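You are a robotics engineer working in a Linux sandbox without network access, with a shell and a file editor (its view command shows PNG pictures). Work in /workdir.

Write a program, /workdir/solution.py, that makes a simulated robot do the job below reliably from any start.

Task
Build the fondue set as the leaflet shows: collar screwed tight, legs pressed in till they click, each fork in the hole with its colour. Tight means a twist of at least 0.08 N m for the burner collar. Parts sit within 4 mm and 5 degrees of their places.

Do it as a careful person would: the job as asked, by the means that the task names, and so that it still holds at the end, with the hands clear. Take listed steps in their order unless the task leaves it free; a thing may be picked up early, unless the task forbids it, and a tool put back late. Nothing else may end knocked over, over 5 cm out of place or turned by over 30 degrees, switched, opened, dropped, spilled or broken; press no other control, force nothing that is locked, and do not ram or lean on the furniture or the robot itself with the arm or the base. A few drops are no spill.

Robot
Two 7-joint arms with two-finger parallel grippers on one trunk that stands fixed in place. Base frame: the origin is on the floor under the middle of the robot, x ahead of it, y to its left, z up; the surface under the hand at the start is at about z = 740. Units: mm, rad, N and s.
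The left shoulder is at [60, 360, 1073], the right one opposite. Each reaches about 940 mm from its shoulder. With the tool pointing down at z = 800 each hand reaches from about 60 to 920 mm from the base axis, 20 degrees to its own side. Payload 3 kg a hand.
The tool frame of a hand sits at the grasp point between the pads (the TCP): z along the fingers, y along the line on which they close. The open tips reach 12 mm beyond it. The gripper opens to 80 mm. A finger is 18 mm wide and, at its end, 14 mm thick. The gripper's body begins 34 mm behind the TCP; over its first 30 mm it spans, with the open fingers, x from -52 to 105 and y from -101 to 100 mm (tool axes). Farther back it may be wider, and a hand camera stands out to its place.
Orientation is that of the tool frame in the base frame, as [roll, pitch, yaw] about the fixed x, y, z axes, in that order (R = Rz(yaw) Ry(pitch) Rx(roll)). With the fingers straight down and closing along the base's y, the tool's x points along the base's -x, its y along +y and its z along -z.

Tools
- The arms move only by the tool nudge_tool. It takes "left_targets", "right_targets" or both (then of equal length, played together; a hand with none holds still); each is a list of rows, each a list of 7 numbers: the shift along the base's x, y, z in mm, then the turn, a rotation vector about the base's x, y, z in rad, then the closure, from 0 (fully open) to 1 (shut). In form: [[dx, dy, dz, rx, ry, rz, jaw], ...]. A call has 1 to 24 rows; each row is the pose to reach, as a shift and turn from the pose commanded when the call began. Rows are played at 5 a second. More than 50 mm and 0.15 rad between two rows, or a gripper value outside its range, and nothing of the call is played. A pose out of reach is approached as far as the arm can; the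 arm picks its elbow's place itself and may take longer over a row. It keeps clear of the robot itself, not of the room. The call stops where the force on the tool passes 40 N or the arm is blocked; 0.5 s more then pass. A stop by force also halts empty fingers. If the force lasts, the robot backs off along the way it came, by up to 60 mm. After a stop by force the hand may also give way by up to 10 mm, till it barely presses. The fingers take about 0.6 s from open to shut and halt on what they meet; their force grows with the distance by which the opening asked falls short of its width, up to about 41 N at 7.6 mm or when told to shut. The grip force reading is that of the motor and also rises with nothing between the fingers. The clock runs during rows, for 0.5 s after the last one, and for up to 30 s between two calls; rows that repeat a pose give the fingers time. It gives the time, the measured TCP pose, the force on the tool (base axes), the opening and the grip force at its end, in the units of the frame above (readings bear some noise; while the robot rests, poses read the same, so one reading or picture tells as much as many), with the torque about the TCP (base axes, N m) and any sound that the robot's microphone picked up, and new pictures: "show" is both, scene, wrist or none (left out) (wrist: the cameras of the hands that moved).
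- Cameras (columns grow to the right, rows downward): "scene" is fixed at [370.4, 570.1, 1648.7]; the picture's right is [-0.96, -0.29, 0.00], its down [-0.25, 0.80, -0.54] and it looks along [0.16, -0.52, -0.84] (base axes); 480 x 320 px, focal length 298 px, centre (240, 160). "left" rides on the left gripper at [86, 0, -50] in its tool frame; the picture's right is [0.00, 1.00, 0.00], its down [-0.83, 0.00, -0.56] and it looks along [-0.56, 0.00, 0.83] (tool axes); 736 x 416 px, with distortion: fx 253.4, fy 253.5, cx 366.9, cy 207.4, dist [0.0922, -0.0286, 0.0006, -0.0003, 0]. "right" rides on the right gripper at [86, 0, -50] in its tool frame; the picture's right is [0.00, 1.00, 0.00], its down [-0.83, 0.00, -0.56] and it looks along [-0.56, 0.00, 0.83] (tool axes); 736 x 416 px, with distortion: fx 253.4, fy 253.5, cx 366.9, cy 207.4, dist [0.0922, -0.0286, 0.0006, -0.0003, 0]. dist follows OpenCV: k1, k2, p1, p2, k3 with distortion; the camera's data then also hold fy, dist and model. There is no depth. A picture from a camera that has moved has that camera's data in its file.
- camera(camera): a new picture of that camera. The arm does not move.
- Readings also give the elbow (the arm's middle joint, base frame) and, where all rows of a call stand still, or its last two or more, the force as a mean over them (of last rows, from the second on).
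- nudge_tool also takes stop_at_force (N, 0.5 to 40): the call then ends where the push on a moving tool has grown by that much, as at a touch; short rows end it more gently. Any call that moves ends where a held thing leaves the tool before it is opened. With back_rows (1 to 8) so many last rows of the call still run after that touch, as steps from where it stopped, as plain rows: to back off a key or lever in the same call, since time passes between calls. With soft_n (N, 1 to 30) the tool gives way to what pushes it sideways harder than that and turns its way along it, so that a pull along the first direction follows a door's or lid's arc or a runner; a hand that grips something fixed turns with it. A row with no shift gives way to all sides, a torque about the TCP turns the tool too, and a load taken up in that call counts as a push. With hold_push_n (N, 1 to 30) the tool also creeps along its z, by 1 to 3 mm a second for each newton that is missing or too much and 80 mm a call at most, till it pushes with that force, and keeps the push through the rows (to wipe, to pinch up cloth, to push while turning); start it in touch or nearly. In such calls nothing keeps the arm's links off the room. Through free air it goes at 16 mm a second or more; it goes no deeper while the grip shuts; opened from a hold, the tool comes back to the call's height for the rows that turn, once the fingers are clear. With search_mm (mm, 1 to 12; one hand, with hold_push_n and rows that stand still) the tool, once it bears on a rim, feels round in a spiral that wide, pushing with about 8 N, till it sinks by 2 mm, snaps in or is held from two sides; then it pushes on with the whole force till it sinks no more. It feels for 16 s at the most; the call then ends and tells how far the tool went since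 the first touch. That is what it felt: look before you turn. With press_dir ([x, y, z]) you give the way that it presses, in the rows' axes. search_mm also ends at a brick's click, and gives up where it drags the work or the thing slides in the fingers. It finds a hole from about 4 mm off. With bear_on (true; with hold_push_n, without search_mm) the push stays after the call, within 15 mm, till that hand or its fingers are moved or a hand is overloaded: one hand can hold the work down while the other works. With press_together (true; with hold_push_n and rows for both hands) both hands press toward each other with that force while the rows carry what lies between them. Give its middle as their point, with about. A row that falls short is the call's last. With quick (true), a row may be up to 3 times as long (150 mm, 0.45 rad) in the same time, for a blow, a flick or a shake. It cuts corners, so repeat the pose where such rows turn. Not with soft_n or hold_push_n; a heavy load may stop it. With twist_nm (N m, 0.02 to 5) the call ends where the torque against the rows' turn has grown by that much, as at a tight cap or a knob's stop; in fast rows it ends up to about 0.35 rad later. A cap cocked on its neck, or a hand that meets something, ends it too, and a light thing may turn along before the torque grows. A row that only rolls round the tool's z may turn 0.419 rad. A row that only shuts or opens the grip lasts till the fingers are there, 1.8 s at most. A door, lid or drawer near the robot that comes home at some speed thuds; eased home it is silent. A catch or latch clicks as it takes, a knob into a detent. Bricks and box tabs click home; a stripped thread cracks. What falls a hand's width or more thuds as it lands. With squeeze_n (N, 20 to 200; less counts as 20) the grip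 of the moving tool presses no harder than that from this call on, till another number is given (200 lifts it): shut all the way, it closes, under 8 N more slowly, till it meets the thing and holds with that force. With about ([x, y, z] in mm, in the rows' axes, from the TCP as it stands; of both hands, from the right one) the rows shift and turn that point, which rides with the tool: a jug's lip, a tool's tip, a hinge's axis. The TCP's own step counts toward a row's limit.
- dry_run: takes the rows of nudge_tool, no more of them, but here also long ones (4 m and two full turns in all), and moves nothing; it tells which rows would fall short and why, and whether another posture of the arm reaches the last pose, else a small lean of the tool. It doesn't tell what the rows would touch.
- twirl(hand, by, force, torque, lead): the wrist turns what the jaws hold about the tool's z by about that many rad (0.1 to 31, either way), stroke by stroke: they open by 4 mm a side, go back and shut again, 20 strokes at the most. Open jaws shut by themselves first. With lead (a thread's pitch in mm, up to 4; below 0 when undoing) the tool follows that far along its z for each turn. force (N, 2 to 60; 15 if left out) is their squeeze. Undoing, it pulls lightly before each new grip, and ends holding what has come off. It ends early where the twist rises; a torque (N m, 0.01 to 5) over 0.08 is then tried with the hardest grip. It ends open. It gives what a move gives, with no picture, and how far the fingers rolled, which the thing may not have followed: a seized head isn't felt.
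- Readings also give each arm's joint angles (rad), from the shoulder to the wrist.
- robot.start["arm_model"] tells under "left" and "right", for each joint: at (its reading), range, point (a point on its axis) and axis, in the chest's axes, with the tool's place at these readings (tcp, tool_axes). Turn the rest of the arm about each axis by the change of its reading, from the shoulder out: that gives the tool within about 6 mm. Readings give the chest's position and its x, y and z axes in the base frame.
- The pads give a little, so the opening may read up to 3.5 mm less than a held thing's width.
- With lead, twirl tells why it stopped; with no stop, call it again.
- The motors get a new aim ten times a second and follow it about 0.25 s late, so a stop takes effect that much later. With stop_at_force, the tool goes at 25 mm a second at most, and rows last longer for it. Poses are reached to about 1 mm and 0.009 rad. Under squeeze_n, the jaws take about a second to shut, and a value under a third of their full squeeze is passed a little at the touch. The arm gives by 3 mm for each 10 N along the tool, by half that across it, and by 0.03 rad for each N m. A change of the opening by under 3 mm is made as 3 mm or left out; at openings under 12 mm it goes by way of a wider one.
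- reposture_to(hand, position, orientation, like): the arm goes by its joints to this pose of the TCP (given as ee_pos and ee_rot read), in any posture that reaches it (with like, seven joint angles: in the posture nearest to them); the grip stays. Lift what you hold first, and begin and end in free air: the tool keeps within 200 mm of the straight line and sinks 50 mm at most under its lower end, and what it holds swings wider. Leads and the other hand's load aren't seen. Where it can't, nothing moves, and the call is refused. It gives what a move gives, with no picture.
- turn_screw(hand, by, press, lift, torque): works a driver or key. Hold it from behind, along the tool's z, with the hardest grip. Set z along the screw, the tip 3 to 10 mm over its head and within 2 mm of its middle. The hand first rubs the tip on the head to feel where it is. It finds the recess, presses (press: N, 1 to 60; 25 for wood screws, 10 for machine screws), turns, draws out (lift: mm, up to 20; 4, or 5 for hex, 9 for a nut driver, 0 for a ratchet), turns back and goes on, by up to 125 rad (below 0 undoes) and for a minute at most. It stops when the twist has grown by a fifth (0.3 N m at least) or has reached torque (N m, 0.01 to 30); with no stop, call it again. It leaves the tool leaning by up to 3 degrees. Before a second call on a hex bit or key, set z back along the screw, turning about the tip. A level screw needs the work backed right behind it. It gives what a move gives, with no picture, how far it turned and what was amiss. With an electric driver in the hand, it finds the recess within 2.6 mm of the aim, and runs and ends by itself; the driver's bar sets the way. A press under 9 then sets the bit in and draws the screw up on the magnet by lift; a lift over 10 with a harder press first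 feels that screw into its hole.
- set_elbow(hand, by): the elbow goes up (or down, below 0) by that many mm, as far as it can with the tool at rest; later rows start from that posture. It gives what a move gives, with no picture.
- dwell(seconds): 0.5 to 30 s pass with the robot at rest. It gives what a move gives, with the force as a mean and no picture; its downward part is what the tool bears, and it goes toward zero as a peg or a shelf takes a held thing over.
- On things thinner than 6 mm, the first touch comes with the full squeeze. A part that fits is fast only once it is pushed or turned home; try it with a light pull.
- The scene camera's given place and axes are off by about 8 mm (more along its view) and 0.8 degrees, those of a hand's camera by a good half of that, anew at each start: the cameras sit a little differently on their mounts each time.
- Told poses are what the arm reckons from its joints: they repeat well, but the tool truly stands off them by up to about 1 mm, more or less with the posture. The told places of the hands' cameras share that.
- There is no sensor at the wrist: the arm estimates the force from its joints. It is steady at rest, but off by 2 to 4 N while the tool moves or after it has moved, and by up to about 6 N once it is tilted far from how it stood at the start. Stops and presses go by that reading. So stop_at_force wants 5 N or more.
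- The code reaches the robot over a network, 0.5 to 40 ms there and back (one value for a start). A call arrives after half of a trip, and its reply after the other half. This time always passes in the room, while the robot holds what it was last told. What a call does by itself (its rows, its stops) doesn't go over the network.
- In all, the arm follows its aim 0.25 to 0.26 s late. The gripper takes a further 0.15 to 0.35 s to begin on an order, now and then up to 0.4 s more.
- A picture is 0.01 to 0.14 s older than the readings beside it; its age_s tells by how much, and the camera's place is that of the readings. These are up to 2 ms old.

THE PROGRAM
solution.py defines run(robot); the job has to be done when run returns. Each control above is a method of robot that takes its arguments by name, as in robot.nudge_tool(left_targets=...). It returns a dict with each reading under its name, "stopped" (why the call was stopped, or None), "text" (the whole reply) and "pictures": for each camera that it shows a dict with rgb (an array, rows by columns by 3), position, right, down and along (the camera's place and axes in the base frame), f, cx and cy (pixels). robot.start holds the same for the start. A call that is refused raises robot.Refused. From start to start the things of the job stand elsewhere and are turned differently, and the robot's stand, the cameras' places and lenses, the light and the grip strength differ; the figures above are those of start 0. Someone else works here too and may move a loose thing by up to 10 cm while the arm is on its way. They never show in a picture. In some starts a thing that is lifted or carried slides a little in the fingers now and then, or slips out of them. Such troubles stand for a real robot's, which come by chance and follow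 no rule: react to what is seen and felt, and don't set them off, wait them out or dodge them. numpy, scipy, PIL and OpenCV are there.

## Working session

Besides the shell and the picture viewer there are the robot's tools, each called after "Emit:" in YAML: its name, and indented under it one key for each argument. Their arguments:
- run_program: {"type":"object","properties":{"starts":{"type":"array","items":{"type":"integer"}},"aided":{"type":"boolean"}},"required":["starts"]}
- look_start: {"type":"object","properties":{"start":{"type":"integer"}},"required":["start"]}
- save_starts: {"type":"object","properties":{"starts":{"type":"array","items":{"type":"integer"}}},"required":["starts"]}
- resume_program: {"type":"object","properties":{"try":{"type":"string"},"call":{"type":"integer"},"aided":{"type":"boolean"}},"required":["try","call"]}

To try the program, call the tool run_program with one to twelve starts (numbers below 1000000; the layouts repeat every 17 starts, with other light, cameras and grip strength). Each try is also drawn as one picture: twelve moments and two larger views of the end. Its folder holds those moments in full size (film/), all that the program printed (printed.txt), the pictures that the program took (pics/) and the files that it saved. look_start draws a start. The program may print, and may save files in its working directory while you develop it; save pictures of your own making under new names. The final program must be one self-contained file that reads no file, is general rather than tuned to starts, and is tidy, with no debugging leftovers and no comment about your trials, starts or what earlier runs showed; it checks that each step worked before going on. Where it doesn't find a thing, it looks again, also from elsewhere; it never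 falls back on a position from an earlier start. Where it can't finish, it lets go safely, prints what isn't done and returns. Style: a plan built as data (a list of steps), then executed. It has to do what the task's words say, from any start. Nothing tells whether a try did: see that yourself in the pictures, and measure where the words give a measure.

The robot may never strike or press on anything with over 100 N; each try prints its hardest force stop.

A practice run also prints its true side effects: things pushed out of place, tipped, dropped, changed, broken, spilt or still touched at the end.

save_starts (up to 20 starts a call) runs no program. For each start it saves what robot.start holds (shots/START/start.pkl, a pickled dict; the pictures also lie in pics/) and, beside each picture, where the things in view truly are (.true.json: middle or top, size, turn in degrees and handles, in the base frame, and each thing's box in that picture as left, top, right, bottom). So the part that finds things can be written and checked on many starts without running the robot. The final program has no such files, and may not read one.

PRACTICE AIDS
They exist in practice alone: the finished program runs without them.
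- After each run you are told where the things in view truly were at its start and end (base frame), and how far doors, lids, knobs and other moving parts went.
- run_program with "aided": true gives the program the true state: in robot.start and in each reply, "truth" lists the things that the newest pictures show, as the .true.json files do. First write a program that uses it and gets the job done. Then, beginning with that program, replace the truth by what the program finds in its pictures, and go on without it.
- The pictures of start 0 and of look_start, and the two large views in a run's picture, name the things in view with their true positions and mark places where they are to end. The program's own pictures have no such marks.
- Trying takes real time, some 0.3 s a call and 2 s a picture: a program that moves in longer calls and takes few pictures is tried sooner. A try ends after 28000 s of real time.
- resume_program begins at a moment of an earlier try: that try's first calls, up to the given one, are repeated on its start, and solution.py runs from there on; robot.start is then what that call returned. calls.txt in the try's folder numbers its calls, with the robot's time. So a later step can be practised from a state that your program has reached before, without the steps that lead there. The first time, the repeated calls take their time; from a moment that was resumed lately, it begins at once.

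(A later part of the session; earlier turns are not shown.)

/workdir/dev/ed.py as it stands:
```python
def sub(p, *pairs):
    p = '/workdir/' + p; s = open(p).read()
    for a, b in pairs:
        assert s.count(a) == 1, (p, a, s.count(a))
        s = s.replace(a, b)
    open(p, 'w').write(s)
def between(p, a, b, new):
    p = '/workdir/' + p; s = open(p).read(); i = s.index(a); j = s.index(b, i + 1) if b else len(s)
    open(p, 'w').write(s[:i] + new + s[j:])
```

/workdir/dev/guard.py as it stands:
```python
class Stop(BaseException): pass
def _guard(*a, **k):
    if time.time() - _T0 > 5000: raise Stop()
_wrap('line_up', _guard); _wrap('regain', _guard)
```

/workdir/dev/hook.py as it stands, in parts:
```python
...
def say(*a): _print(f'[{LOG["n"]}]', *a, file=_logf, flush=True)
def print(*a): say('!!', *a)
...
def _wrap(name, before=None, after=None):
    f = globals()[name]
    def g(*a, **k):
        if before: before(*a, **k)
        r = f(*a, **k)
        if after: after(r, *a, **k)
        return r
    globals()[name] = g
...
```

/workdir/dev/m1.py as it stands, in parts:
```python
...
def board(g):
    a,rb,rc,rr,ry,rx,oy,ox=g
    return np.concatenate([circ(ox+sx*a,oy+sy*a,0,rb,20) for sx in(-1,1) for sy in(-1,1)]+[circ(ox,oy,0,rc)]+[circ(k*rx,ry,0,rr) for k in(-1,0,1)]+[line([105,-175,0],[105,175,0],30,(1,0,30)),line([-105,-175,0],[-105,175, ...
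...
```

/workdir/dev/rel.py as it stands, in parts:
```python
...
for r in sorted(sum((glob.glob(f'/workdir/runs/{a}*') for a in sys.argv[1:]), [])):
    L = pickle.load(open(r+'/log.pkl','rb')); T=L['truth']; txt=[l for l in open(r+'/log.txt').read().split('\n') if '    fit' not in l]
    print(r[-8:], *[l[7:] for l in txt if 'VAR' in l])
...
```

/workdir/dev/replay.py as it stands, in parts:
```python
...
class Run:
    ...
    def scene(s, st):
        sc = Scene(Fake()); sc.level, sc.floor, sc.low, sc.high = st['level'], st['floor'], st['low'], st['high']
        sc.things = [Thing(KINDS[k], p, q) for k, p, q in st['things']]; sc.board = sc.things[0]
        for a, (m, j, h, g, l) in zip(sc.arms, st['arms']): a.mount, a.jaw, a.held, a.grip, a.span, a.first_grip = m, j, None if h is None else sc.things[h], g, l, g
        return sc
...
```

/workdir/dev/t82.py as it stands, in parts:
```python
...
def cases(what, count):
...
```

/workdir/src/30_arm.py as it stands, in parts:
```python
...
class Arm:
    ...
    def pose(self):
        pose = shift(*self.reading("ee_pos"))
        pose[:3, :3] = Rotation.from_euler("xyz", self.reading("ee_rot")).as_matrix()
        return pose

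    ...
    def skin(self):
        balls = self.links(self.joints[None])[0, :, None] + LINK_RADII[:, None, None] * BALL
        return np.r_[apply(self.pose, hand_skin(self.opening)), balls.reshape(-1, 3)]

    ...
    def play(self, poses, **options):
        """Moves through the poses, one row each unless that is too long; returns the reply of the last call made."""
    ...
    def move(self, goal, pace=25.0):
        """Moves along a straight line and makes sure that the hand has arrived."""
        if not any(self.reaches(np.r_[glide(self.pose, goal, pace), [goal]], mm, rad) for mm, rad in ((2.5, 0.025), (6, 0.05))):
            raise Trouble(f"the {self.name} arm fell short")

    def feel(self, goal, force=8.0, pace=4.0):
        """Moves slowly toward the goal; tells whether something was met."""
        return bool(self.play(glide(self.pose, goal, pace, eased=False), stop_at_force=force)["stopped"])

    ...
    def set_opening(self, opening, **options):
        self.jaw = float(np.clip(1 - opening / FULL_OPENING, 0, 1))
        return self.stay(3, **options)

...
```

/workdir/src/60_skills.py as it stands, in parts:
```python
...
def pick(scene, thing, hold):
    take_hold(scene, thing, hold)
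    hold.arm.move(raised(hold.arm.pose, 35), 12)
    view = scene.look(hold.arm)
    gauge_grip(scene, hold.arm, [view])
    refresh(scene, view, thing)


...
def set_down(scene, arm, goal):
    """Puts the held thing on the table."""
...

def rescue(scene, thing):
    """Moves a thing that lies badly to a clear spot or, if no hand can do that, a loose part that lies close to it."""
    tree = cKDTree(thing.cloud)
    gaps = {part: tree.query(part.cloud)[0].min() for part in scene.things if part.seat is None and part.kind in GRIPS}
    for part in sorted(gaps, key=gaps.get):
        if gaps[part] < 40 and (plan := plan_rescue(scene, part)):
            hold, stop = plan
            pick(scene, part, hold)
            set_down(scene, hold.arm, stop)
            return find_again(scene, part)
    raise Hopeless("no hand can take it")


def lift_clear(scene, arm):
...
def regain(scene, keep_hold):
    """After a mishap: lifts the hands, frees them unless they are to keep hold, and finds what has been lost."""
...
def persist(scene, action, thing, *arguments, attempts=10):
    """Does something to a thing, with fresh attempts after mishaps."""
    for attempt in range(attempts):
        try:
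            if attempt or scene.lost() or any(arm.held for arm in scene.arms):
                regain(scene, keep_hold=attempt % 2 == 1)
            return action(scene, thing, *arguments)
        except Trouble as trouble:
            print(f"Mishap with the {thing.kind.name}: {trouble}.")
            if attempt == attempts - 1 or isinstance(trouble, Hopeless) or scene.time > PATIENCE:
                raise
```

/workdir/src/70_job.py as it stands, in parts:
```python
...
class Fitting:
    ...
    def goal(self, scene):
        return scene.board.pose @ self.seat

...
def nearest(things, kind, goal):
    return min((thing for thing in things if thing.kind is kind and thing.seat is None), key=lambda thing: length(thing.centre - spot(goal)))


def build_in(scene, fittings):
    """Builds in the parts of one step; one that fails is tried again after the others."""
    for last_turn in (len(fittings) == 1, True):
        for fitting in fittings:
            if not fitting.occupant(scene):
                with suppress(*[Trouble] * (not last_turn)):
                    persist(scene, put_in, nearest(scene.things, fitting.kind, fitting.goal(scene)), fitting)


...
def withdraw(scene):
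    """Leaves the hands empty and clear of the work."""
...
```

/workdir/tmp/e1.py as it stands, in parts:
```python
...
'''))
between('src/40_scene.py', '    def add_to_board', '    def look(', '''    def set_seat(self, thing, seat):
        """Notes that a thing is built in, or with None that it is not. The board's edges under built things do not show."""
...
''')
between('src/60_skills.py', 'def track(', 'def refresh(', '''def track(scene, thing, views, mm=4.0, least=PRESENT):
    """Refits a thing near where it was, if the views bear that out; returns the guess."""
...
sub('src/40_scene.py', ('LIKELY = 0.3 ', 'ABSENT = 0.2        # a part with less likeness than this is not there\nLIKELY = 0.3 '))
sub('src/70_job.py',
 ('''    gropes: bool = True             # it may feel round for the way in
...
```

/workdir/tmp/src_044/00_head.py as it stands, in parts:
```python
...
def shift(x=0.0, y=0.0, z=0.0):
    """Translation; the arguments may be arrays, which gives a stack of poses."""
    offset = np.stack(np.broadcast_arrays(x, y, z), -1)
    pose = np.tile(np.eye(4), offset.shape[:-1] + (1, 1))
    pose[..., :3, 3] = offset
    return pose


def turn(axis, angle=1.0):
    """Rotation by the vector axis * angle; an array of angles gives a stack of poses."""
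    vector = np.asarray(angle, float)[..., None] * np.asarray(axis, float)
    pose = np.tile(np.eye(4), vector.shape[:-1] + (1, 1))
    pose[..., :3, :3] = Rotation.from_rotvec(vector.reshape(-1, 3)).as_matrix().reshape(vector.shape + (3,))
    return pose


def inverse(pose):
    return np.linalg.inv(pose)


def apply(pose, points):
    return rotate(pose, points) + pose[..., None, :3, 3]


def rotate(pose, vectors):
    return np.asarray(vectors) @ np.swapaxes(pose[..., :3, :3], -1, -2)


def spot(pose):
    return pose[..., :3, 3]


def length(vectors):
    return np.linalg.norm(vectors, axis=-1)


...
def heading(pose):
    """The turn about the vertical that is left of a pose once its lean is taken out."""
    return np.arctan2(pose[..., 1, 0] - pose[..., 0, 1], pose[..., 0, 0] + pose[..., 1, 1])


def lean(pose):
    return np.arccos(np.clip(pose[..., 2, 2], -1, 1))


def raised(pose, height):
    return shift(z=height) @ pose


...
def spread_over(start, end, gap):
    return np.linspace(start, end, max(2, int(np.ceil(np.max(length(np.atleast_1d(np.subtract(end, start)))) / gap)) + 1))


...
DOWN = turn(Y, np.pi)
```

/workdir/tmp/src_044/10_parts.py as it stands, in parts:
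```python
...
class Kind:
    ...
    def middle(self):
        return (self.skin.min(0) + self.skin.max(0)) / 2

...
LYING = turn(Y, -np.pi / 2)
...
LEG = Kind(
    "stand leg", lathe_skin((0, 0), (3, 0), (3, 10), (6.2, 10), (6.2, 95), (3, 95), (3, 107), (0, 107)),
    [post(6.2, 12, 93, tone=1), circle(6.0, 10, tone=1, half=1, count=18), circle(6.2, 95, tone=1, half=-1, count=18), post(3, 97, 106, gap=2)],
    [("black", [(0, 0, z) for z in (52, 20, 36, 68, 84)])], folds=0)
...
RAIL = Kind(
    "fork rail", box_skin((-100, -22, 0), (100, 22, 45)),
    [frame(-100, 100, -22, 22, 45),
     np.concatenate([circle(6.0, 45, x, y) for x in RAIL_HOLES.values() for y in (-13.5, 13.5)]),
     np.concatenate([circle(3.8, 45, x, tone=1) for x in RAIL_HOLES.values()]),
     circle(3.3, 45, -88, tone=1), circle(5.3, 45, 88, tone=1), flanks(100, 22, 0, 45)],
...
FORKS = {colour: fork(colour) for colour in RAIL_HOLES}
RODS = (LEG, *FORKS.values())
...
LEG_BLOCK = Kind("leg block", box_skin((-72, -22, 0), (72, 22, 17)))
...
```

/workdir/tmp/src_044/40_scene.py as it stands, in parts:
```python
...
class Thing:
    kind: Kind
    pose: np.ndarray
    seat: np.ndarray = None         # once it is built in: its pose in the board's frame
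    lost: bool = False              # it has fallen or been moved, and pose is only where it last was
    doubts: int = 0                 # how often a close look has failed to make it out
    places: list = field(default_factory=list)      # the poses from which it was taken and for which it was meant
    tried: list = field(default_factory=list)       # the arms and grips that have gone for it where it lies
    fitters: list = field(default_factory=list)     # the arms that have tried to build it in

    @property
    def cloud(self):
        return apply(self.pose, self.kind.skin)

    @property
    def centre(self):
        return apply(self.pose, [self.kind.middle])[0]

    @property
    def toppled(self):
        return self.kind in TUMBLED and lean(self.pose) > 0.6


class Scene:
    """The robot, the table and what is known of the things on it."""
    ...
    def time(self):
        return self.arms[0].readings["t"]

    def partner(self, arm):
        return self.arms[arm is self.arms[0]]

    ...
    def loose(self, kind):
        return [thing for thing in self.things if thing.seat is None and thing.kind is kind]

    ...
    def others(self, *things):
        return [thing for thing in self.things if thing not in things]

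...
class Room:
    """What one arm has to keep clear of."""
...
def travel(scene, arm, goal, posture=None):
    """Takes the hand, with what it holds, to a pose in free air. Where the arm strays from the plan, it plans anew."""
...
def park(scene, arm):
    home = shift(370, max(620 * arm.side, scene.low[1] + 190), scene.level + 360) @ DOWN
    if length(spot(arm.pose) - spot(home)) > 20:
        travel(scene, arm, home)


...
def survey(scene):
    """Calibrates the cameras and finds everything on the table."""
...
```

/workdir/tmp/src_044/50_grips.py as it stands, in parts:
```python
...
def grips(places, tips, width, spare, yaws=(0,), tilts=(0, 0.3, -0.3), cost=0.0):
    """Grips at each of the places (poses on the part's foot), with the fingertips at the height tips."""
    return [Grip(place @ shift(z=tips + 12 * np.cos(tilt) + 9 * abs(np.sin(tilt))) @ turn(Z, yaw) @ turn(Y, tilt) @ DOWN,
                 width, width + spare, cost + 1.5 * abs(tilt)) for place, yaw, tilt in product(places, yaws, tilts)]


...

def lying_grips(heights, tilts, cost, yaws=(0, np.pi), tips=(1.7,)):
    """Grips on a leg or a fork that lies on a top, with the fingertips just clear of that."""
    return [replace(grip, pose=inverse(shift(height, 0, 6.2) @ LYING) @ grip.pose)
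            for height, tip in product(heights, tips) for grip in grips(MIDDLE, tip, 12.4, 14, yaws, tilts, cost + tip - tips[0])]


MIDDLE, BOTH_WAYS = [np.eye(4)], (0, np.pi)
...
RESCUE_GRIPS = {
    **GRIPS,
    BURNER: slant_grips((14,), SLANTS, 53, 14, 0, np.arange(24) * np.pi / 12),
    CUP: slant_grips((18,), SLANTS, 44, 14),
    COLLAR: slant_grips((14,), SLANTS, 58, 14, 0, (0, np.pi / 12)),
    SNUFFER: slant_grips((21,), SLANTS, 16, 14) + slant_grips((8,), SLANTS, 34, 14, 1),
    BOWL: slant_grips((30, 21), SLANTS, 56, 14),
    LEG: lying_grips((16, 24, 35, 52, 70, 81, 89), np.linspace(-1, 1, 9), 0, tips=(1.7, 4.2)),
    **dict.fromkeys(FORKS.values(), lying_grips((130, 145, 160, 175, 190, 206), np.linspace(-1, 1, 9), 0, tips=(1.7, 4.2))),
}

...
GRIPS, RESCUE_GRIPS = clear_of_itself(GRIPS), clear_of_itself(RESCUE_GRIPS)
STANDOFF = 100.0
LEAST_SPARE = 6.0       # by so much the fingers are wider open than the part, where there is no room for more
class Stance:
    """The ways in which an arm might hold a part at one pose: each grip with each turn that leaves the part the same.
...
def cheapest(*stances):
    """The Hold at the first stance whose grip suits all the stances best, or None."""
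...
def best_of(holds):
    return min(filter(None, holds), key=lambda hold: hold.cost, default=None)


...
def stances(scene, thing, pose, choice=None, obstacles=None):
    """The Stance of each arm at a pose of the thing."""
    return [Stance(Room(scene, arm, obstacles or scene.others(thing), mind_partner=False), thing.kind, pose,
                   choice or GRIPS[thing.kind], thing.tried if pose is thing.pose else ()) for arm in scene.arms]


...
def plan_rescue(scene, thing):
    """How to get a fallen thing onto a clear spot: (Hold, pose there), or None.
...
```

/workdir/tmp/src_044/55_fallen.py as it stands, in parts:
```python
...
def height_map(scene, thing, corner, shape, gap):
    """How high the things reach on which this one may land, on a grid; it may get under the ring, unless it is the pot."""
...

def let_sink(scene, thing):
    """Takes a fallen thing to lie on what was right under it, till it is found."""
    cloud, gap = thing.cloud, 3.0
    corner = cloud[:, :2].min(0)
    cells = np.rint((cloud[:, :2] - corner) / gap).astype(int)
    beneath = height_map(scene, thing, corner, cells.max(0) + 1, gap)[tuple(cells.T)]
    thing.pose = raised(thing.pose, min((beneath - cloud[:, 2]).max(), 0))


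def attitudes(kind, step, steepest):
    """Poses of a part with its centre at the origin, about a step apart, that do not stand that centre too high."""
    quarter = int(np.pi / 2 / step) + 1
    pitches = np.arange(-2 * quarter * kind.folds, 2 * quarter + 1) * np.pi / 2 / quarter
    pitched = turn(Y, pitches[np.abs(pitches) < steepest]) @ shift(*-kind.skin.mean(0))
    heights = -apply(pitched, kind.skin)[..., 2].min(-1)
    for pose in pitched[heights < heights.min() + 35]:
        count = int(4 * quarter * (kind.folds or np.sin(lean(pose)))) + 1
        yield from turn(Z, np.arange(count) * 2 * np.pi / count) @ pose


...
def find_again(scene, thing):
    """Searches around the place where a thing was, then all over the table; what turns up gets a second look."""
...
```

```bash
cd /workdir; ls runs | sed 's/_.*//' | uniq -c | tr '\n' ' '; echo; ls runs/*/log.txt | sed 's/_.*//' | uniq -c | tr '\n' ' '; df -h /workdir | tail -1; for f in runs/03[5-9]*/log.txt runs/04*/log.txt; do grep -H -E '!!' $f | grep -v 'is built' | sed 's/runs\///; s/\/log.txt//; s/Mishap with the//' | cut -c1-110; done | uniq -f2 | head -120
```

```text
      1 002       1 003       1 004       1 005       9 006       8 007       1 008       1 009       1 010       1 011       1 012       1 013       1 014       1 015       1 016       1 017       1 018       1 019       1 020       1 021       1 022      12 023       6 024       4 025       4 026       6 027       1 028       1 029       1 030       6 031       4 032       9 033       6 034      10 035       8 037       8 038       8 039       8 040       1 041       8 042      12 043      12 044 
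      1 runs/009       1 runs/010       1 runs/011       1 runs/012       1 runs/013       1 runs/014       1 runs/015       1 runs/016       1 runs/017       1 runs/018       1 runs/019       1 runs/020       1 runs/021       1 runs/022      12 runs/023       6 runs/024       4 runs/025       4 runs/026       6 runs/027       1 runs/028       1 runs/029       1 runs/030       6 runs/031       4 runs/032       9 runs/033       6 runs/034      10 runs/035       8 runs/037       8 runs/038       8 runs/039       8 runs/040       1 runs/041       8 runs/042      12 runs/043      12 runs/044 /dev/vda        252G  4.5G   77G   6% /
035_start100:[559] !!  purple fork: it slipped out of the fingers.
035_start100:[579] !!  purple fork: it is not where it was.
035_start100:[775] !!  purple fork: it does not go in.
035_start89:[341] !!  pot ring: it slipped out of the fingers.
035_start89:[389] !!  cheese pot: it slipped out of the fingers.
035_start91:[587] !!  white fork: it slipped out of the fingers.
035_start92:[375] !!  cheese pot: it is not where it was.
035_start92:[411] !!  cheese pot: it slipped out of the fingers.
035_start93:[235] !!  burner bowl: it does not go in.
035_start93:[715] !!  cheese pot: it does not sit right.
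035_start93:[803] !!  pickle bowl: it slipped out of the fingers.
035_start94:[414] !!  pickle bowl: it is not where it was.
035_start95:[131] !!  burner collar: it is not where it was.
035_start95:[354] !!  pot ring: it slipped out of the fingers.
035_start95:[584] !!  purple fork: it slipped out of the fingers.
035_start98:[200] !!  pickle bowl: it is not where it was.
035_start98:[941] !!  green fork: it does not go in.
035_start99:[413] !!  pickle bowl: it is not where it was.
037_start102:[0] !! VAR (135, 0.035)
037_start103:[72] !!  fork rail: it slipped out of the fingers.
037_start103:[281] !!  blue fork: it slipped out of the fingers.
037_start104:[0] !! VAR (-45, 0.035)
037_start104:[82] !!  fork rail: it is not where it was.
037_start104:[402] !!  red fork: it slipped out of the fingers.
037_start105:[0] !! VAR (45, 0.035)
037_start107:[0] !! VAR (-45, 0.035)
037_start108:[0] !! VAR (45, 0.027)
037_start108:[83] !!  fork rail: it slipped out of the fingers.
037_start110:[0] !! VAR (45, 0.027)
037_start110:[287] !!  blue fork: it slipped out of the fingers.
037_start111:[0] !! VAR (45, 0.035)
037_start111:[434] !!  red fork: it slipped out of the fingers.
038_start102:[0] !! VAR (135, 1.1, 0.021)
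038_start103:[286] !!  green fork: the left arm was stopped: stopped in row 7 (left hand): the force on the to
038_start103:[338] !!  yellow fork: the left arm was stopped: stopped in row 7 (left hand): the force on the t
038_start104:[0] !! VAR (45, 1.7, 0.016)
038_start104:[199] !!  white fork: it slipped out of the fingers.
038_start105:[0] !! VAR (45, 1.1, 0.021)
038_start107:[0] !! VAR (45, 1.7, 0.016)
038_start108:[0] !! VAR (135, 0.6, 0.028)
038_start108:[90] !!  fork rail: it slipped out of the fingers.
038_start108:[199] !!  white fork: the left arm was stopped: stopped in row 7 (left hand): the force on the to
038_start108:[206] !!  white fork: the fingers met something.
038_start108:[369] !!  green fork: the fingers met something.
038_start108:[434] !!  green fork: it slipped out of the fingers.
038_start108:[553] !!  yellow fork: the left arm was stopped: stopped in row 2 (left hand): the force on the t
038_start108:[580] !!  yellow fork: the left arm was stopped: stopped in row 7 (left hand): the force on the t
038_start108:[587] !!  yellow fork: the left arm was stopped: stopped in row 2 (left hand): the force on the t
038_start108:[594] !!  yellow fork: the left arm was stopped: stopped in row 3 (left hand): the force on the t
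038_start108:[601] !!  yellow fork: the left arm was stopped: stopped in row 2 (left hand): the force on the t
038_start110:[0] !! VAR (135, 0.6, 0.028)
038_start110:[412] !!  yellow fork: the left arm was stopped: stopped in row 5 (left hand): the force on the t
038_start111:[0] !! VAR (45, 1.1, 0.021)
039_start102:[0] !! VAR ((-2.8, 2.8), (-0.013, 0.013), 1)
039_start102:[168] !!  white fork: it slipped out of the fingers.
039_start104:[0] !! VAR ((-2.8, 2.8), (-0.013, 0.013), -2.5)
039_start105:[0] !! VAR ((2.8, 2.8), (0.013, 0.013), 1)
039_start109:[0] !! VAR ((-2.8, 2.8), (-0.013, 0.013), 1)
039_start109:[307] !!  green fork: the left arm was stopped: stopped in row 2 (left hand): the force on the to
039_start109:[321] !!  green fork: the left arm was stopped: stopped in row 3 (left hand): the force on the to
039_start109:[403] !!  red fork: it slipped out of the fingers.
039_start110:[0] !! VAR ((-3.2, 1.2), (-0.013, 0.015), 1)
039_start110:[306] !!  blue fork: it slipped out of the fingers.
039_start111:[0] !! VAR ((2.8, 2.8), (0.013, 0.013), 1)
039_start111:[293] !!  green fork: the left arm finds no way.
039_start112:[0] !! VAR ((-3.2, 1.2), (-0.013, 0.015), 1)
039_start112:[185] !!  white fork: it slipped out of the fingers.
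039_start113:[0] !! VAR ((-2.8, 2.8), (-0.013, 0.013), -2.5)
040_start102:[0] !! VAR ((2.8, 1.2), (0.013, 0.015), 0.08)
040_start102:[84] !!  fork rail: it slipped out of the fingers.
040_start102:[199] !!  fork rail: the fork rail cannot be found.
040_start104:[0] !! VAR ((-2.8, 1.2), (-0.013, 0.015), 0.08)
040_start104:[79] !!  fork rail: it is not where it was.
040_start105:[0] !! VAR ((2.8, 1.2), (0.013, 0.015), 0)
040_start109:[0] !! VAR ((2.8, 1.2), (0.013, 0.015), 0.08)
040_start109:[96] !!  fork rail: it slipped out of the fingers.
040_start109:[119] !!  fork rail: it is not where it was.
040_start109:[452] !!  red fork: it slipped out of the fingers.
040_start110:[0] !! VAR ((-2.8, 1.2), (-0.013, 0.015), 0)
040_start110:[309] !!  blue fork: it slipped out of the fingers.
040_start111:[0] !! VAR ((2.8, 1.2), (0.013, 0.015), 0)
040_start111:[306] !!  green fork: the left arm finds no way.
040_start112:[0] !! VAR ((-2.8, 1.2), (-0.013, 0.015), 0)
040_start113:[0] !! VAR ((-2.8, 1.2), (-0.013, 0.015), 0.08)
041_start113:[444] !!  blue fork: it does not go in.
042_start104:[0] !! VAR ((2.0, 1.6), (0.015, 0.015), 2.5, 0)
042_start104:[82] !!  fork rail: it is not where it was.
042_start105:[0] !! VAR ((2.8, 2.8), (0.013, 0.013), 1.5, 1)
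042_start109:[0] !! VAR ((2.2, 1.2), (0.013, 0.017), 1.5, 1)
042_start110:[0] !! VAR ((1.2, 1.0), (0.018, 0.018), 1.5, 1)
042_start111:[0] !! VAR ((2.8, 2.8), (0.013, 0.013), 1.5, 1)
042_start111:[259] !!  blue fork: it slipped out of the fingers.
042_start112:[0] !! VAR ((1.2, 1.0), (0.018, 0.018), 1.5, 1)
042_start113:[0] !! VAR ((2.0, 1.6), (0.015, 0.015), 2.5, 0)
042_start119:[0] !! VAR ((2.8, 2.8), (0.013, 0.013), 1.5, 1)
043_start104:[0] !! VAR ((-2.1, 2.1), (-0.013, 0.013), 0, 1)
043_start105:[0] !! VAR ((-2.4, 2.4), (-0.013, 0.013), 0, 0)
043_start109:[0] !! VAR ((-2.8, 2.8), (-0.013, 0.013), 0, 1)
043_start109:[223] !!  blue fork: it slipped out of the fingers.
043_start109:[239] !!  blue fork: no hand can take it.
043_start109:[253] !!  green fork: it slipped out of the fingers.
043_start109:[578] !!  blue fork: the left arm touched something.
043_start110:[0] !! VAR ((-2.8, 2.8), (-0.013, 0.013), 1.5, 1)
043_start110:[233] !!  white fork: it slipped out of the fingers.
043_start111:[0] !! VAR ((-2.1, 2.1), (-0.013, 0.013), 0, 1)
043_start112:[282] !!  green fork: it slipped out of the fingers.
043_start112:[497] !!  red fork: it does not sit right.
043_start112:[559] !!  red fork: the right arm finds no way.
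043_start113:[0] !! VAR ((-2.8, 2.8), (-0.013, 0.013), 1.5, 1)
043_start119:[0] !! VAR ((-2.4, 2.4), (-0.013, 0.013), 0, 0)
043_start119:[70] !!  fork rail: it is not where it was.
043_start120:[0] !! VAR ((-2.8, 2.8), (-0.013, 0.013), 0, 1)
043_start120:[122] !!  purple fork: it slipped out of the fingers.
043_start121:[0] !! VAR ((-2.4, 2.4), (-0.013, 0.013), 0, 0)
043_start122:[0] !! VAR ((-2.8, 2.8), (-0.013, 0.013), 0, 1)
043_start123:[0] !! VAR ((-2.8, 2.8), (-0.013, 0.013), 1.5, 1)
043_start123:[74] !!  fork rail: it is not where it was.
044_start124:[163] !!  snuffer: it is not where it was.
044_start124:[835] !!  red fork: it slipped out of the fingers.
044_start125:[316] !!  pot ring: it slipped out of the fingers.
```

```bash
cd /workdir/dev; python3 - <<'E'
from ed import *
between('src/55_fallen.py', 'def let_sink', 'def attitudes', '''def ground_under(scene, thing, points):
    corner, gap = points[:, :2].min(0) - 9, 3.0
    cells = np.rint((points[:, :2] - corner) / gap).astype(int)
    return height_map(scene, thing, corner, cells.max(0) + 4, gap)[tuple(cells.T)]


def let_sink(scene, thing):
    """Takes a fallen thing to lie on what was right under it, till it is found."""
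    thing.pose = raised(thing.pose, min((ground_under(scene, thing, thing.cloud) - thing.cloud[:, 2]).max(), 0))


''')
s = open('/workdir/src/55_fallen.py').read()
s += '''

def fingertip_presses(side):
    """Ways to press the tips of the shut fingers on a rod that lies along x; they reach back as far as may be for a stroke to this side."""
    return [grip for x, y in product((0, -30, 30), (0, 3, -3, 5, -5, 7, -7))
            for grip in grips([shift(x, y)], 0, -LEAST_SPARE, LEAST_SPARE, np.arange(8) * np.pi / 4, (0,), abs(x) / 60 + 0.3 * (side * y or abs(y) / 2))]


def plan_drag(scene, thing):
    """How to roll or slide a lying leg or fork under the fingertips toward where it can be gripped: (Hold, stroke), or None."""
    axis = apply(thing.pose, spread_over(0 * Z, thing.kind.skin[:, 2].max() * Z, 6))
    ridge = shift(*apply(thing.pose, [(52 if thing.kind is LEG else 168) * Z])[0] + 6.2 * Z) @ turn(Z, np.arctan2(*thing.pose[1::-1, 2]))
    for distance, way in product((12, 25, 45, 70, 100, 140), (Y, -Y, X, -X)):
        offset = rotate(ridge, way)
        swept = axis + spread_over(0, distance + 6, 3)[:, None, None] * offset
        ground = ground_under(scene, thing, swept.reshape(-1, 3)).reshape(swept.shape[:2])
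        if np.ptp(ground, axis=0).max() > 4 or swept[-1, :, 0].min() < scene.low[0] + 20:
            continue
        if best_of(map(cheapest, stances(scene, thing, shift(*distance * offset) @ thing.pose, RESCUE_GRIPS[thing.kind]))):
            stroke = offset * (min(2 * distance, 34) if way[1] else distance + 6)
            presses, rooms = fingertip_presses(way[1]), [Room(scene, arm, scene.others(thing), False) for arm in scene.arms]
            hold = best_of(cheapest(*(Stance(room, replace(thing.kind, folds=1), shift(*share * stroke) @ ridge, presses) for share in (0, 0.5, 1)))
                           for room in rooms)
            if hold:
                return hold, stroke
    return None
'''
open('/workdir/src/55_fallen.py', 'w').write(s)
sub('src/60_skills.py',
('''def rescue(scene, thing):
    """Moves a thing that lies badly to a clear spot or, if no hand can do that, a loose part that lies close to it."""
''', '''def drag(scene, thing, hold, stroke):
    """Presses the shut fingers lightly on a lying leg or fork and draws them along."""
    arm, press = hold.arm, hold.pose @ hold.grip.pose
    park(scene, scene.partner(arm))
    arm.set_opening(0)
    travel(scene, arm, raised(press, STANDOFF), hold.posture)
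    arm.move(raised(press, 45))
    if arm.feel(raised(press, -5), 6, 3) and spot(arm.pose)[2] < spot(press)[2] + 5:
        arm.play(raised(arm.pose, -np.array([1.0, 2, 2])))
        arm.feel(shift(*stroke) @ arm.pose, 20, 3)
    thing.lost = True
    arm.move(raised(arm.pose, 60), 10)
    find_again(scene, thing)


def rescue(scene, thing):
    """Moves a thing that lies badly to a clear spot or, if no hand can do that, a loose part close to it; a rod may be dragged free."""
'''),
('''            return find_again(scene, part)
''', '''            return find_again(scene, part)
    if thing.kind in RODS and lean(thing.pose) > 1.3 and (plan := plan_drag(scene, thing)):
        return drag(scene, thing, *plan)
'''))
sub('src/50_grips.py',
('''def lying_grips(heights, tilts, cost, yaws=(0, np.pi), tips=(1.7,)):''', '''def lying_grips(heights, tilts, cost, yaws=(0, np.pi), tips=(1.7,), width=12.4):'''),
('''grips(MIDDLE, tip, 12.4, 14, yaws''', '''grips(MIDDLE, tip, width, 14, yaws'''),
('''np.linspace(-1, 1, 9), 0, tips=(1.7, 4.2))),
}''', '''np.linspace(-1, 1, 9), 0, tips=(1.7, 4.2))
                    + lying_grips((105, 85, 65), np.linspace(-0.9, 0.9, 7), 3, width=3)),
}'''))
E
cat > t83.py <<'E'
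from t82 import *
for what in sys.argv[2:]:
    t0 = time.time(); bad = []; N = int(sys.argv[1]); used = []
    for name, sc, th in cases(what, N):
        h = best_of(map(cheapest, stances(sc, th, th.pose, RESCUE_GRIPS[th.kind])))
        if not h:
            t1 = time.time(); plan = plan_drag(sc, th)
            q = inverse(sc.board.pose) @ th.pose
            near = sorted((round(cKDTree(o.cloud).query(th.cloud)[0].min()), o.kind.name) for o in sc.others(th))[:3]
            print('  ', name[-3:], apply(q, [th.kind.middle])[0].round()[:2], round(np.degrees(np.arctan2(q[1, 2], q[0, 2]))), near, plan and (rotate(inverse(plan[0].pose), plan[1]).round(), spot(plan[0].grip.pose)), round(time.time() - t1), flush=True)
            bad.append(plan is None)
    print(what, len(bad), sum(bad), '/', N, 'time', round(time.time() - t0))
E
(timeout 550 python3 t83.py 30 leg_board fork_table > ../tmp/o1.txt 2>&1 &); timeout 550 python3 t83.py 30 leg_table; sleep 5; cat ../tmp/o1.txt
```

```text
   124 [-120.  203.] -27 [(2, 'board'), (3, 'leg block'), (39, 'fork rack')] (array([-0., 24.,  0.]), array([ 0., -5., 12.])) 5
   131 [-47. 246.] -138 [(3, 'fork rack'), (5, 'white fork'), (6, 'green fork')] None 0
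   127 [-131.  166.] -86 [(3, 'leg block'), (17, 'board'), (50, 'fork rack')] None 27
   130 [-115.  128.] 92 [(2, 'board'), (33, 'leg block'), (50, 'stand leg')] None 43
   127 [-66. 186.] 6 [(2, 'board'), (21, 'leg block'), (40, 'stand leg')] (array([ 0., 34.,  0.]), array([30.,  0., 12.])) 13
   126 [-205.  159.] 97 [(2, 'leg block'), (29, 'stand leg'), (88, 'board')] (array([-18.,   0.,   0.]), array([30.,  7., 12.])) 7
leg_table 6 3 / 30 time 124
   130 [-18.  76.] -176 [(1, 'board'), (16, 'stand leg'), (27, 'stand leg')] (array([  0., -24.,   0.]), array([ 0., -5., 12.])) 12
   129 [ 72. -23.] -117 [(1, 'board'), (3, 'stand leg'), (39, 'burner collar')] None 42
   129 [76. 10.] -67 [(0, 'board'), (3, 'stand leg'), (38, 'burner collar')] (array([18.,  0.,  0.]), array([30.,  7., 12.])) 10
leg_board 3 1 / 30 time 94
   131 [-115.   75.] 94 [(2, 'board'), (20, 'fork rail'), (28, 'burner bowl')] (array([-0., 24.,  0.]), array([-30.,   7.,  12.])) 9
   126 [ 38. 195.] -8 [(4, 'board'), (20, 'fork rail'), (40, 'purple fork')] None 11
```

```bash
cd /workdir/dev; python3 - <<'E'
from ed import *
sub('src/40_scene.py', ('''    doubts: int = 0                 # how often a close look has failed to make it out
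''', '''    doubts: int = 0                 # how often a close look has failed to make it out
    put_off: bool = False           # building it in has failed, so others of its kind go first
'''))
sub('src/70_job.py',
('''    return min((thing for thing in things if thing.kind is kind and thing.seat is None), key=lambda thing: length(thing.centre - spot(goal)))
''', '''    loose = (thing for thing in things if thing.kind is kind and thing.seat is None)
    return min(loose, key=lambda thing: (thing.put_off, length(thing.centre - spot(goal))))
'''),
('''                with suppress(*[Trouble] * (not last_turn)):
                    persist(scene, put_in, nearest(scene.things, fitting.kind, fitting.goal(scene)), fitting)
''', '''                thing = nearest(scene.things, fitting.kind, fitting.goal(scene))
                try:
                    persist(scene, put_in, thing, fitting)
                except Trouble:
                    thing.put_off = True
                    if last_turn:
                        raise
'''))
E
cat >> hook.py <<'E'
_wrap('drag', lambda sc, th, h, s: say('  drag', th.kind.name, th.centre.round(1), h.arm.name, 'stroke', s.round(), 'in rod frame', rotate(inverse(h.pose), s).round(), 'press', spot(h.grip.pose), 'yaw %.0f' % np.degrees(heading(h.grip.pose @ DOWN))))
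E
cat > x_wall.py <<'E'
import random
_rng = random.Random()
def against(sc, th, host, half, z):
    """lays th beside a side of host and pushes it there"""
    opts = []
    for k in range(4):
        w, l = (half[0], half[1]) if k % 2 == 0 else (half[1], half[0])
        for s in np.arange(-l + 30, l - 29, 25):
            for flip in (0, np.pi):
                side = shift(*spot(host.pose)[:2], sc.level) @ turn(Z, heading(host.pose) + k * np.pi / 2) @ shift(w, s)
                pose = side @ shift(34, 0, 6.3) @ turn(Z, np.pi / 2 + flip) @ LYING @ shift(z=-th.kind.middle[2])
                near = side @ shift(8, 0, 6.3) @ turn(Z, np.pi / 2 + flip) @ LYING @ shift(z=-th.kind.middle[2])
                tree = cKDTree(np.concatenate([o.cloud for o in sc.others(th, host)]))
                if tree.query(np.r_[apply(pose, th.kind.skin), apply(near, th.kind.skin)])[0].min() > 16: opts.append((side, pose))
    _rng.shuffle(opts)
    for side, pose in opts[:40]:
        hold = best_of(map(cheapest, stances(sc, th, th.pose), stances(sc, th, pose)))
        if not hold: continue
        mid = apply(pose, [(52 if th.kind is LEG else 168) * Z])[0]; y = apply(inverse(side), [mid])[0][1]
        G = grips(MIDDLE, 3, -6, 6, (0, np.pi), (0,))
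        push = best_of(cheapest(*(Stance(Room(sc, a, sc.others(th), False), RAIL, side @ shift(x, y), G) for x in (56, 23))) for a in sc.arms)
        if not push: continue
        pick(sc, th, hold); set_down(sc, hold.arm, pose)
        arm, p = push.arm, push.pose @ push.grip.pose
        park(sc, sc.partner(arm)); arm.set_opening(0); travel(sc, arm, raised(p, 100), push.posture); arm.move(p, 15)
        arm.feel(shift(*rotate(side, -34.5 * X)) @ p, 6, 1.5); arm.move(shift(*rotate(side, 6 * X)) @ arm.pose, 3); arm.move(raised(arm.pose, 80))
        th.pose = shift(*rotate(side, -27 * X)) @ pose; th.lost = True; th.places = []
        say('!! PLACED', th.kind.name, 'at', host.kind.name, th.centre.round())
        return True
    say('!! no place')
def free_up(sc, th):
    for k in range(6):
        regain(sc, False)
        if plan_rescue(sc, th): say('!! graspable after', k); return rescue(sc, th)
        rescue(sc, th)
def dev_run(robot):
    sc = Scene(robot); survey(sc)
    block = sc.loose(LEG_BLOCK)[0]
    for th, host, half in ((sc.loose(LEG)[0], sc.board, (105, 175)), (sc.loose(FORKS['green'])[0], sc.board, (105, 175)), (sc.loose(LEG)[1], sc.board, (105, 175))):
        try:
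            if against(sc, th, host, half, sc.level): free_up(sc, th)
        except Trouble as e:
            say('!! FAILED', e); withdraw(sc)
            for t in sc.things: t.lost = False
    withdraw(sc)
E
./build.sh dev/hook.py dev/guard.py dev/x_wall.py
```

```text
2397 solution.py
```

Emit:
run_program:
  starts: [136,137,138,139]
  aided: true

```text
start 136: the program ran to its end; ended at 324 s after 156 calls; force stops 0; side effects: none; picture: runs/045_start136/film.png
truly, at the start (base frame, mm): fondue board middle [667.0, -30.0, 761.0], turned -89.0 degrees; burner bowl middle [495.0, -261.0, 753.0], turned -99.0 degrees; fuel cup middle [461.0, -187.0, 756.0], turned -175.0 degrees; snuffer middle [471.0, -9.0, 753.0], turned -75.0 degrees; pot ring middle [518.0, -458.0, 748.0], turned -22.0 degrees; cheese pot middle [766.0, -388.0, 778.0], turned 90.0 degrees; fork rail middle [745.0, 340.0, 762.0], turned -177.0 degrees; red dipping fork middle [531.0, 318.0, 760.0], turned -95.0 degrees; yellow dipping fork middle [540.0, 420.0, 760.0], turned -95.0 degrees; green dipping fork middle [526.0, 250.0, 760.0], turned -95.0 degrees; blue dipping fork middle [537.0, 386.0, 760.0], turned -95.0 degrees; white dipping fork middle [529.0, 284.0, 760.0], turned -95.0 degrees; purple dipping fork middle [534.0, 352.0, 760.0], turned -95.0 degrees; pickle bowl middle [826.0, 214.0, 761.0], turned -136.0 degrees; pickle bowl middle [846.0, 87.0, 761.0], turned 131.0 degrees; pickle bowl middle [839.0, -168.0, 761.0], turned -43.0 degrees
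truly, at the end (base frame, mm): fondue board middle [667.0, -30.0, 761.0], turned -89.0 degrees; burner bowl middle [495.0, -264.0, 753.0], turned -94.0 degrees; fuel cup middle [461.0, -187.0, 756.0], turned -175.0 degrees; snuffer middle [471.0, -9.0, 753.0], turned -75.0 degrees; pot ring middle [518.0, -458.0, 748.0], turned -22.0 degrees; cheese pot middle [766.0, -388.0, 778.0], turned 90.0 degrees; fork rail middle [745.0, 340.0, 762.0], turned -177.0 degrees; red dipping fork middle [532.0, 318.0, 760.0], turned -95.0 degrees; yellow dipping fork middle [540.0, 420.0, 760.0], turned -95.0 degrees; green dipping fork middle [674.0, -212.0, 746.0], turned -89.0 degrees; blue dipping fork middle [537.0, 386.0, 760.0], turned -95.0 degrees; white dipping fork middle [529.0, 285.0, 760.0], turned -95.0 degrees; purple dipping fork middle [534.0, 352.0, 760.0], turned -95.0 degrees; pickle bowl middle [826.0, 214.0, 761.0], turned -136.0 degrees; pickle bowl middle [846.0, 87.0, 761.0], turned 131.0 degrees; pickle bowl middle [839.0, -168.0, 761.0], turned -43.0 degrees

start 137: the program ran to its end; ended at 1068 s after 471 calls; force stops 0; side effects: none; picture: runs/045_start137/film.png
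truly, at the start (base frame, mm): fondue board middle [560.0, 10.0, 761.0], turned -90.0 degrees; burner bowl middle [411.0, -242.0, 753.0], turned -80.0 degrees; snuffer middle [373.0, 27.0, 753.0], turned -90.0 degrees; pot ring middle [412.0, -409.0, 748.0], turned -53.0 degrees; cheese pot middle [668.0, -433.0, 778.0], turned -36.0 degrees; fork rail middle [821.0, 232.0, 762.0], turned 84.0 degrees; red dipping fork middle [576.0, 340.0, 760.0], turned -98.0 degrees; yellow dipping fork middle [590.0, 441.0, 760.0], turned -98.0 degrees; green dipping fork middle [567.0, 273.0, 760.0], turned -98.0 degrees; blue dipping fork middle [585.0, 408.0, 760.0], turned -98.0 degrees; white dipping fork middle [572.0, 306.0, 760.0], turned -98.0 degrees; purple dipping fork middle [581.0, 374.0, 760.0], turned -98.0 degrees; pickle bowl middle [748.0, 79.0, 761.0], turned -125.0 degrees; pickle bowl middle [705.0, -245.0, 761.0], turned -5.0 degrees; pickle bowl middle [738.0, -23.0, 761.0], turned -87.0 degrees; burner collar middle [380.0, -52.0, 752.0], turned 87.0 degrees
truly, at the end (base frame, mm): fondue board middle [560.0, 9.0, 761.0], turned -90.0 degrees; burner bowl middle [411.0, -242.0, 753.0], turned -80.0 degrees; fuel cup middle [361.0, -126.0, 756.0], turned -82.0 degrees; snuffer middle [373.0, 27.0, 753.0], turned -90.0 degrees; pot ring middle [412.0, -409.0, 748.0], turned -53.0 degrees; cheese pot middle [668.0, -433.0, 778.0], turned -36.0 degrees; fork rail middle [821.0, 232.0, 762.0], turned 84.0 degrees; yellow dipping fork middle [590.0, 441.0, 760.0], turned -98.0 degrees; green dipping fork middle [587.0, 199.0, 746.0], turned 90.0 degrees; blue dipping fork middle [586.0, 408.0, 760.0], turned -98.0 degrees; purple dipping fork middle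 [581.0, 374.0, 760.0], turned -98.0 degrees; pickle bowl middle [748.0, 79.0, 761.0], turned -125.0 degrees; pickle bowl middle [705.0, -245.0, 761.0], turned -5.0 degrees; pickle bowl middle [730.0, 0.0, 761.0], turned -71.0 degrees; burner collar middle [380.0, -52.0, 752.0], turned 87.0 degrees; stand leg middle [414.0, 188.0, 800.0], turned -93.0 degrees

start 138: the program ran to its end; ended at 983 s after 418 calls; force stops 0; side effects: none; picture: runs/045_start138/film.png
truly, at the start (base frame, mm): fondue board middle [661.0, 8.0, 761.0], turned -90.0 degrees; burner bowl middle [548.0, -281.0, 753.0], turned -157.0 degrees; fuel cup middle [499.0, -167.0, 756.0], turned -59.0 degrees; snuffer middle [495.0, 20.0, 753.0], turned -3.0 degrees; pot ring middle [593.0, -466.0, 748.0], turned -11.0 degrees; cheese pot middle [836.0, -392.0, 778.0], turned -13.0 degrees; fork rail middle [929.0, 359.0, 762.0], turned 62.0 degrees; red dipping fork middle [640.0, 364.0, 760.0], turned -106.0 degrees; yellow dipping fork middle [668.0, 462.0, 760.0], turned -106.0 degrees; green dipping fork middle [621.0, 299.0, 760.0], turned -106.0 degrees; blue dipping fork middle [659.0, 429.0, 760.0], turned -106.0 degrees; white dipping fork middle [631.0, 331.0, 760.0], turned -106.0 degrees; purple dipping fork middle [650.0, 397.0, 760.0], turned -106.0 degrees; pickle bowl middle [834.0, 131.0, 761.0], turned -152.0 degrees; pickle bowl middle [833.0, 21.0, 761.0], turned -35.0 degrees; pickle bowl middle [842.0, -182.0, 761.0], turned -7.0 degrees
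truly, at the end (base frame, mm): fondue board middle [661.0, 8.0, 761.0], turned -90.0 degrees; burner bowl middle [548.0, -281.0, 753.0], turned -157.0 degrees; fuel cup middle [506.0, -174.0, 756.0], turned -29.0 degrees; snuffer middle [495.0, 20.0, 753.0], turned -3.0 degrees; pot ring middle [593.0, -466.0, 748.0], turned -11.0 degrees; cheese pot middle [836.0, -392.0, 778.0], turned -13.0 degrees; fork rail middle [929.0, 359.0, 762.0], turned 62.0 degrees; red dipping fork middle [640.0, 364.0, 760.0], turned -106.0 degrees; yellow dipping fork middle [668.0, 462.0, 760.0], turned -106.0 degrees; green dipping fork middle [664.0, -175.0, 746.0], turned -92.0 degrees; blue dipping fork middle [659.0, 429.0, 760.0], turned -106.0 degrees; white dipping fork middle [631.0, 331.0, 760.0], turned -106.0 degrees; purple dipping fork middle [650.0, 397.0, 760.0], turned -106.0 degrees; pickle bowl middle [834.0, 131.0, 761.0], turned -152.0 degrees; pickle bowl middle [833.0, 21.0, 761.0], turned -35.0 degrees; pickle bowl middle [842.0, -182.0, 761.0], turned -7.0 degrees

start 139: the program ran to its end; ended at 1065 s after 459 calls; force stops 0; side effects: none; picture: runs/045_start139/film.png
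truly, at the start (base frame, mm): fondue board middle [663.0, -200.0, 761.0], turned -90.0 degrees; burner bowl middle [531.0, -456.0, 753.0], turned -78.0 degrees; fuel cup middle [487.0, -364.0, 756.0], turned -55.0 degrees; snuffer middle [748.0, -416.0, 753.0], turned -142.0 degrees; pot ring middle [541.0, -660.0, 748.0], turned 57.0 degrees; cheese pot middle [793.0, -640.0, 778.0], turned 86.0 degrees; fork rail middle [873.0, 186.0, 762.0], turned -47.0 degrees; red dipping fork middle [643.0, 142.0, 760.0], turned -86.0 degrees; yellow dipping fork middle [635.0, 244.0, 760.0], turned -86.0 degrees; green dipping fork middle [649.0, 75.0, 760.0], turned -86.0 degrees; blue dipping fork middle [637.0, 210.0, 760.0], turned -86.0 degrees; white dipping fork middle [646.0, 109.0, 760.0], turned -86.0 degrees; purple dipping fork middle [640.0, 176.0, 760.0], turned -86.0 degrees; pickle bowl middle [802.0, 38.0, 761.0], turned 82.0 degrees; pickle bowl middle [827.0, -101.0, 761.0], turned 13.0 degrees; pickle bowl middle [862.0, -233.0, 761.0], turned 179.0 degrees
truly, at the end (base frame, mm): fondue board middle [663.0, -200.0, 761.0], turned -90.0 degrees; burner bowl middle [531.0, -456.0, 753.0], turned -78.0 degrees; fuel cup middle [487.0, -364.0, 756.0], turned -55.0 degrees; snuffer middle [682.0, -456.0, 753.0], turned -157.0 degrees; pot ring middle [541.0, -660.0, 748.0], turned 57.0 degrees; cheese pot middle [793.0, -640.0, 778.0], turned 86.0 degrees; fork rail middle [873.0, 186.0, 762.0], turned -47.0 degrees; red dipping fork middle [643.0, 142.0, 760.0], turned -86.0 degrees; yellow dipping fork middle [635.0, 244.0, 760.0], turned -86.0 degrees; green dipping fork middle [470.0, 176.0, 746.0], turned 0.0 degrees; blue dipping fork middle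 [637.0, 210.0, 760.0], turned -86.0 degrees; white dipping fork middle [646.0, 109.0, 760.0], turned -86.0 degrees; purple dipping fork middle [640.0, 176.0, 760.0], turned -86.0 degrees; pickle bowl middle [802.0, 38.0, 761.0], turned 82.0 degrees; pickle bowl middle [827.0, -101.0, 761.0], turned 13.0 degrees; pickle bowl middle [862.0, -233.0, 761.0], turned 179.0 degrees
```

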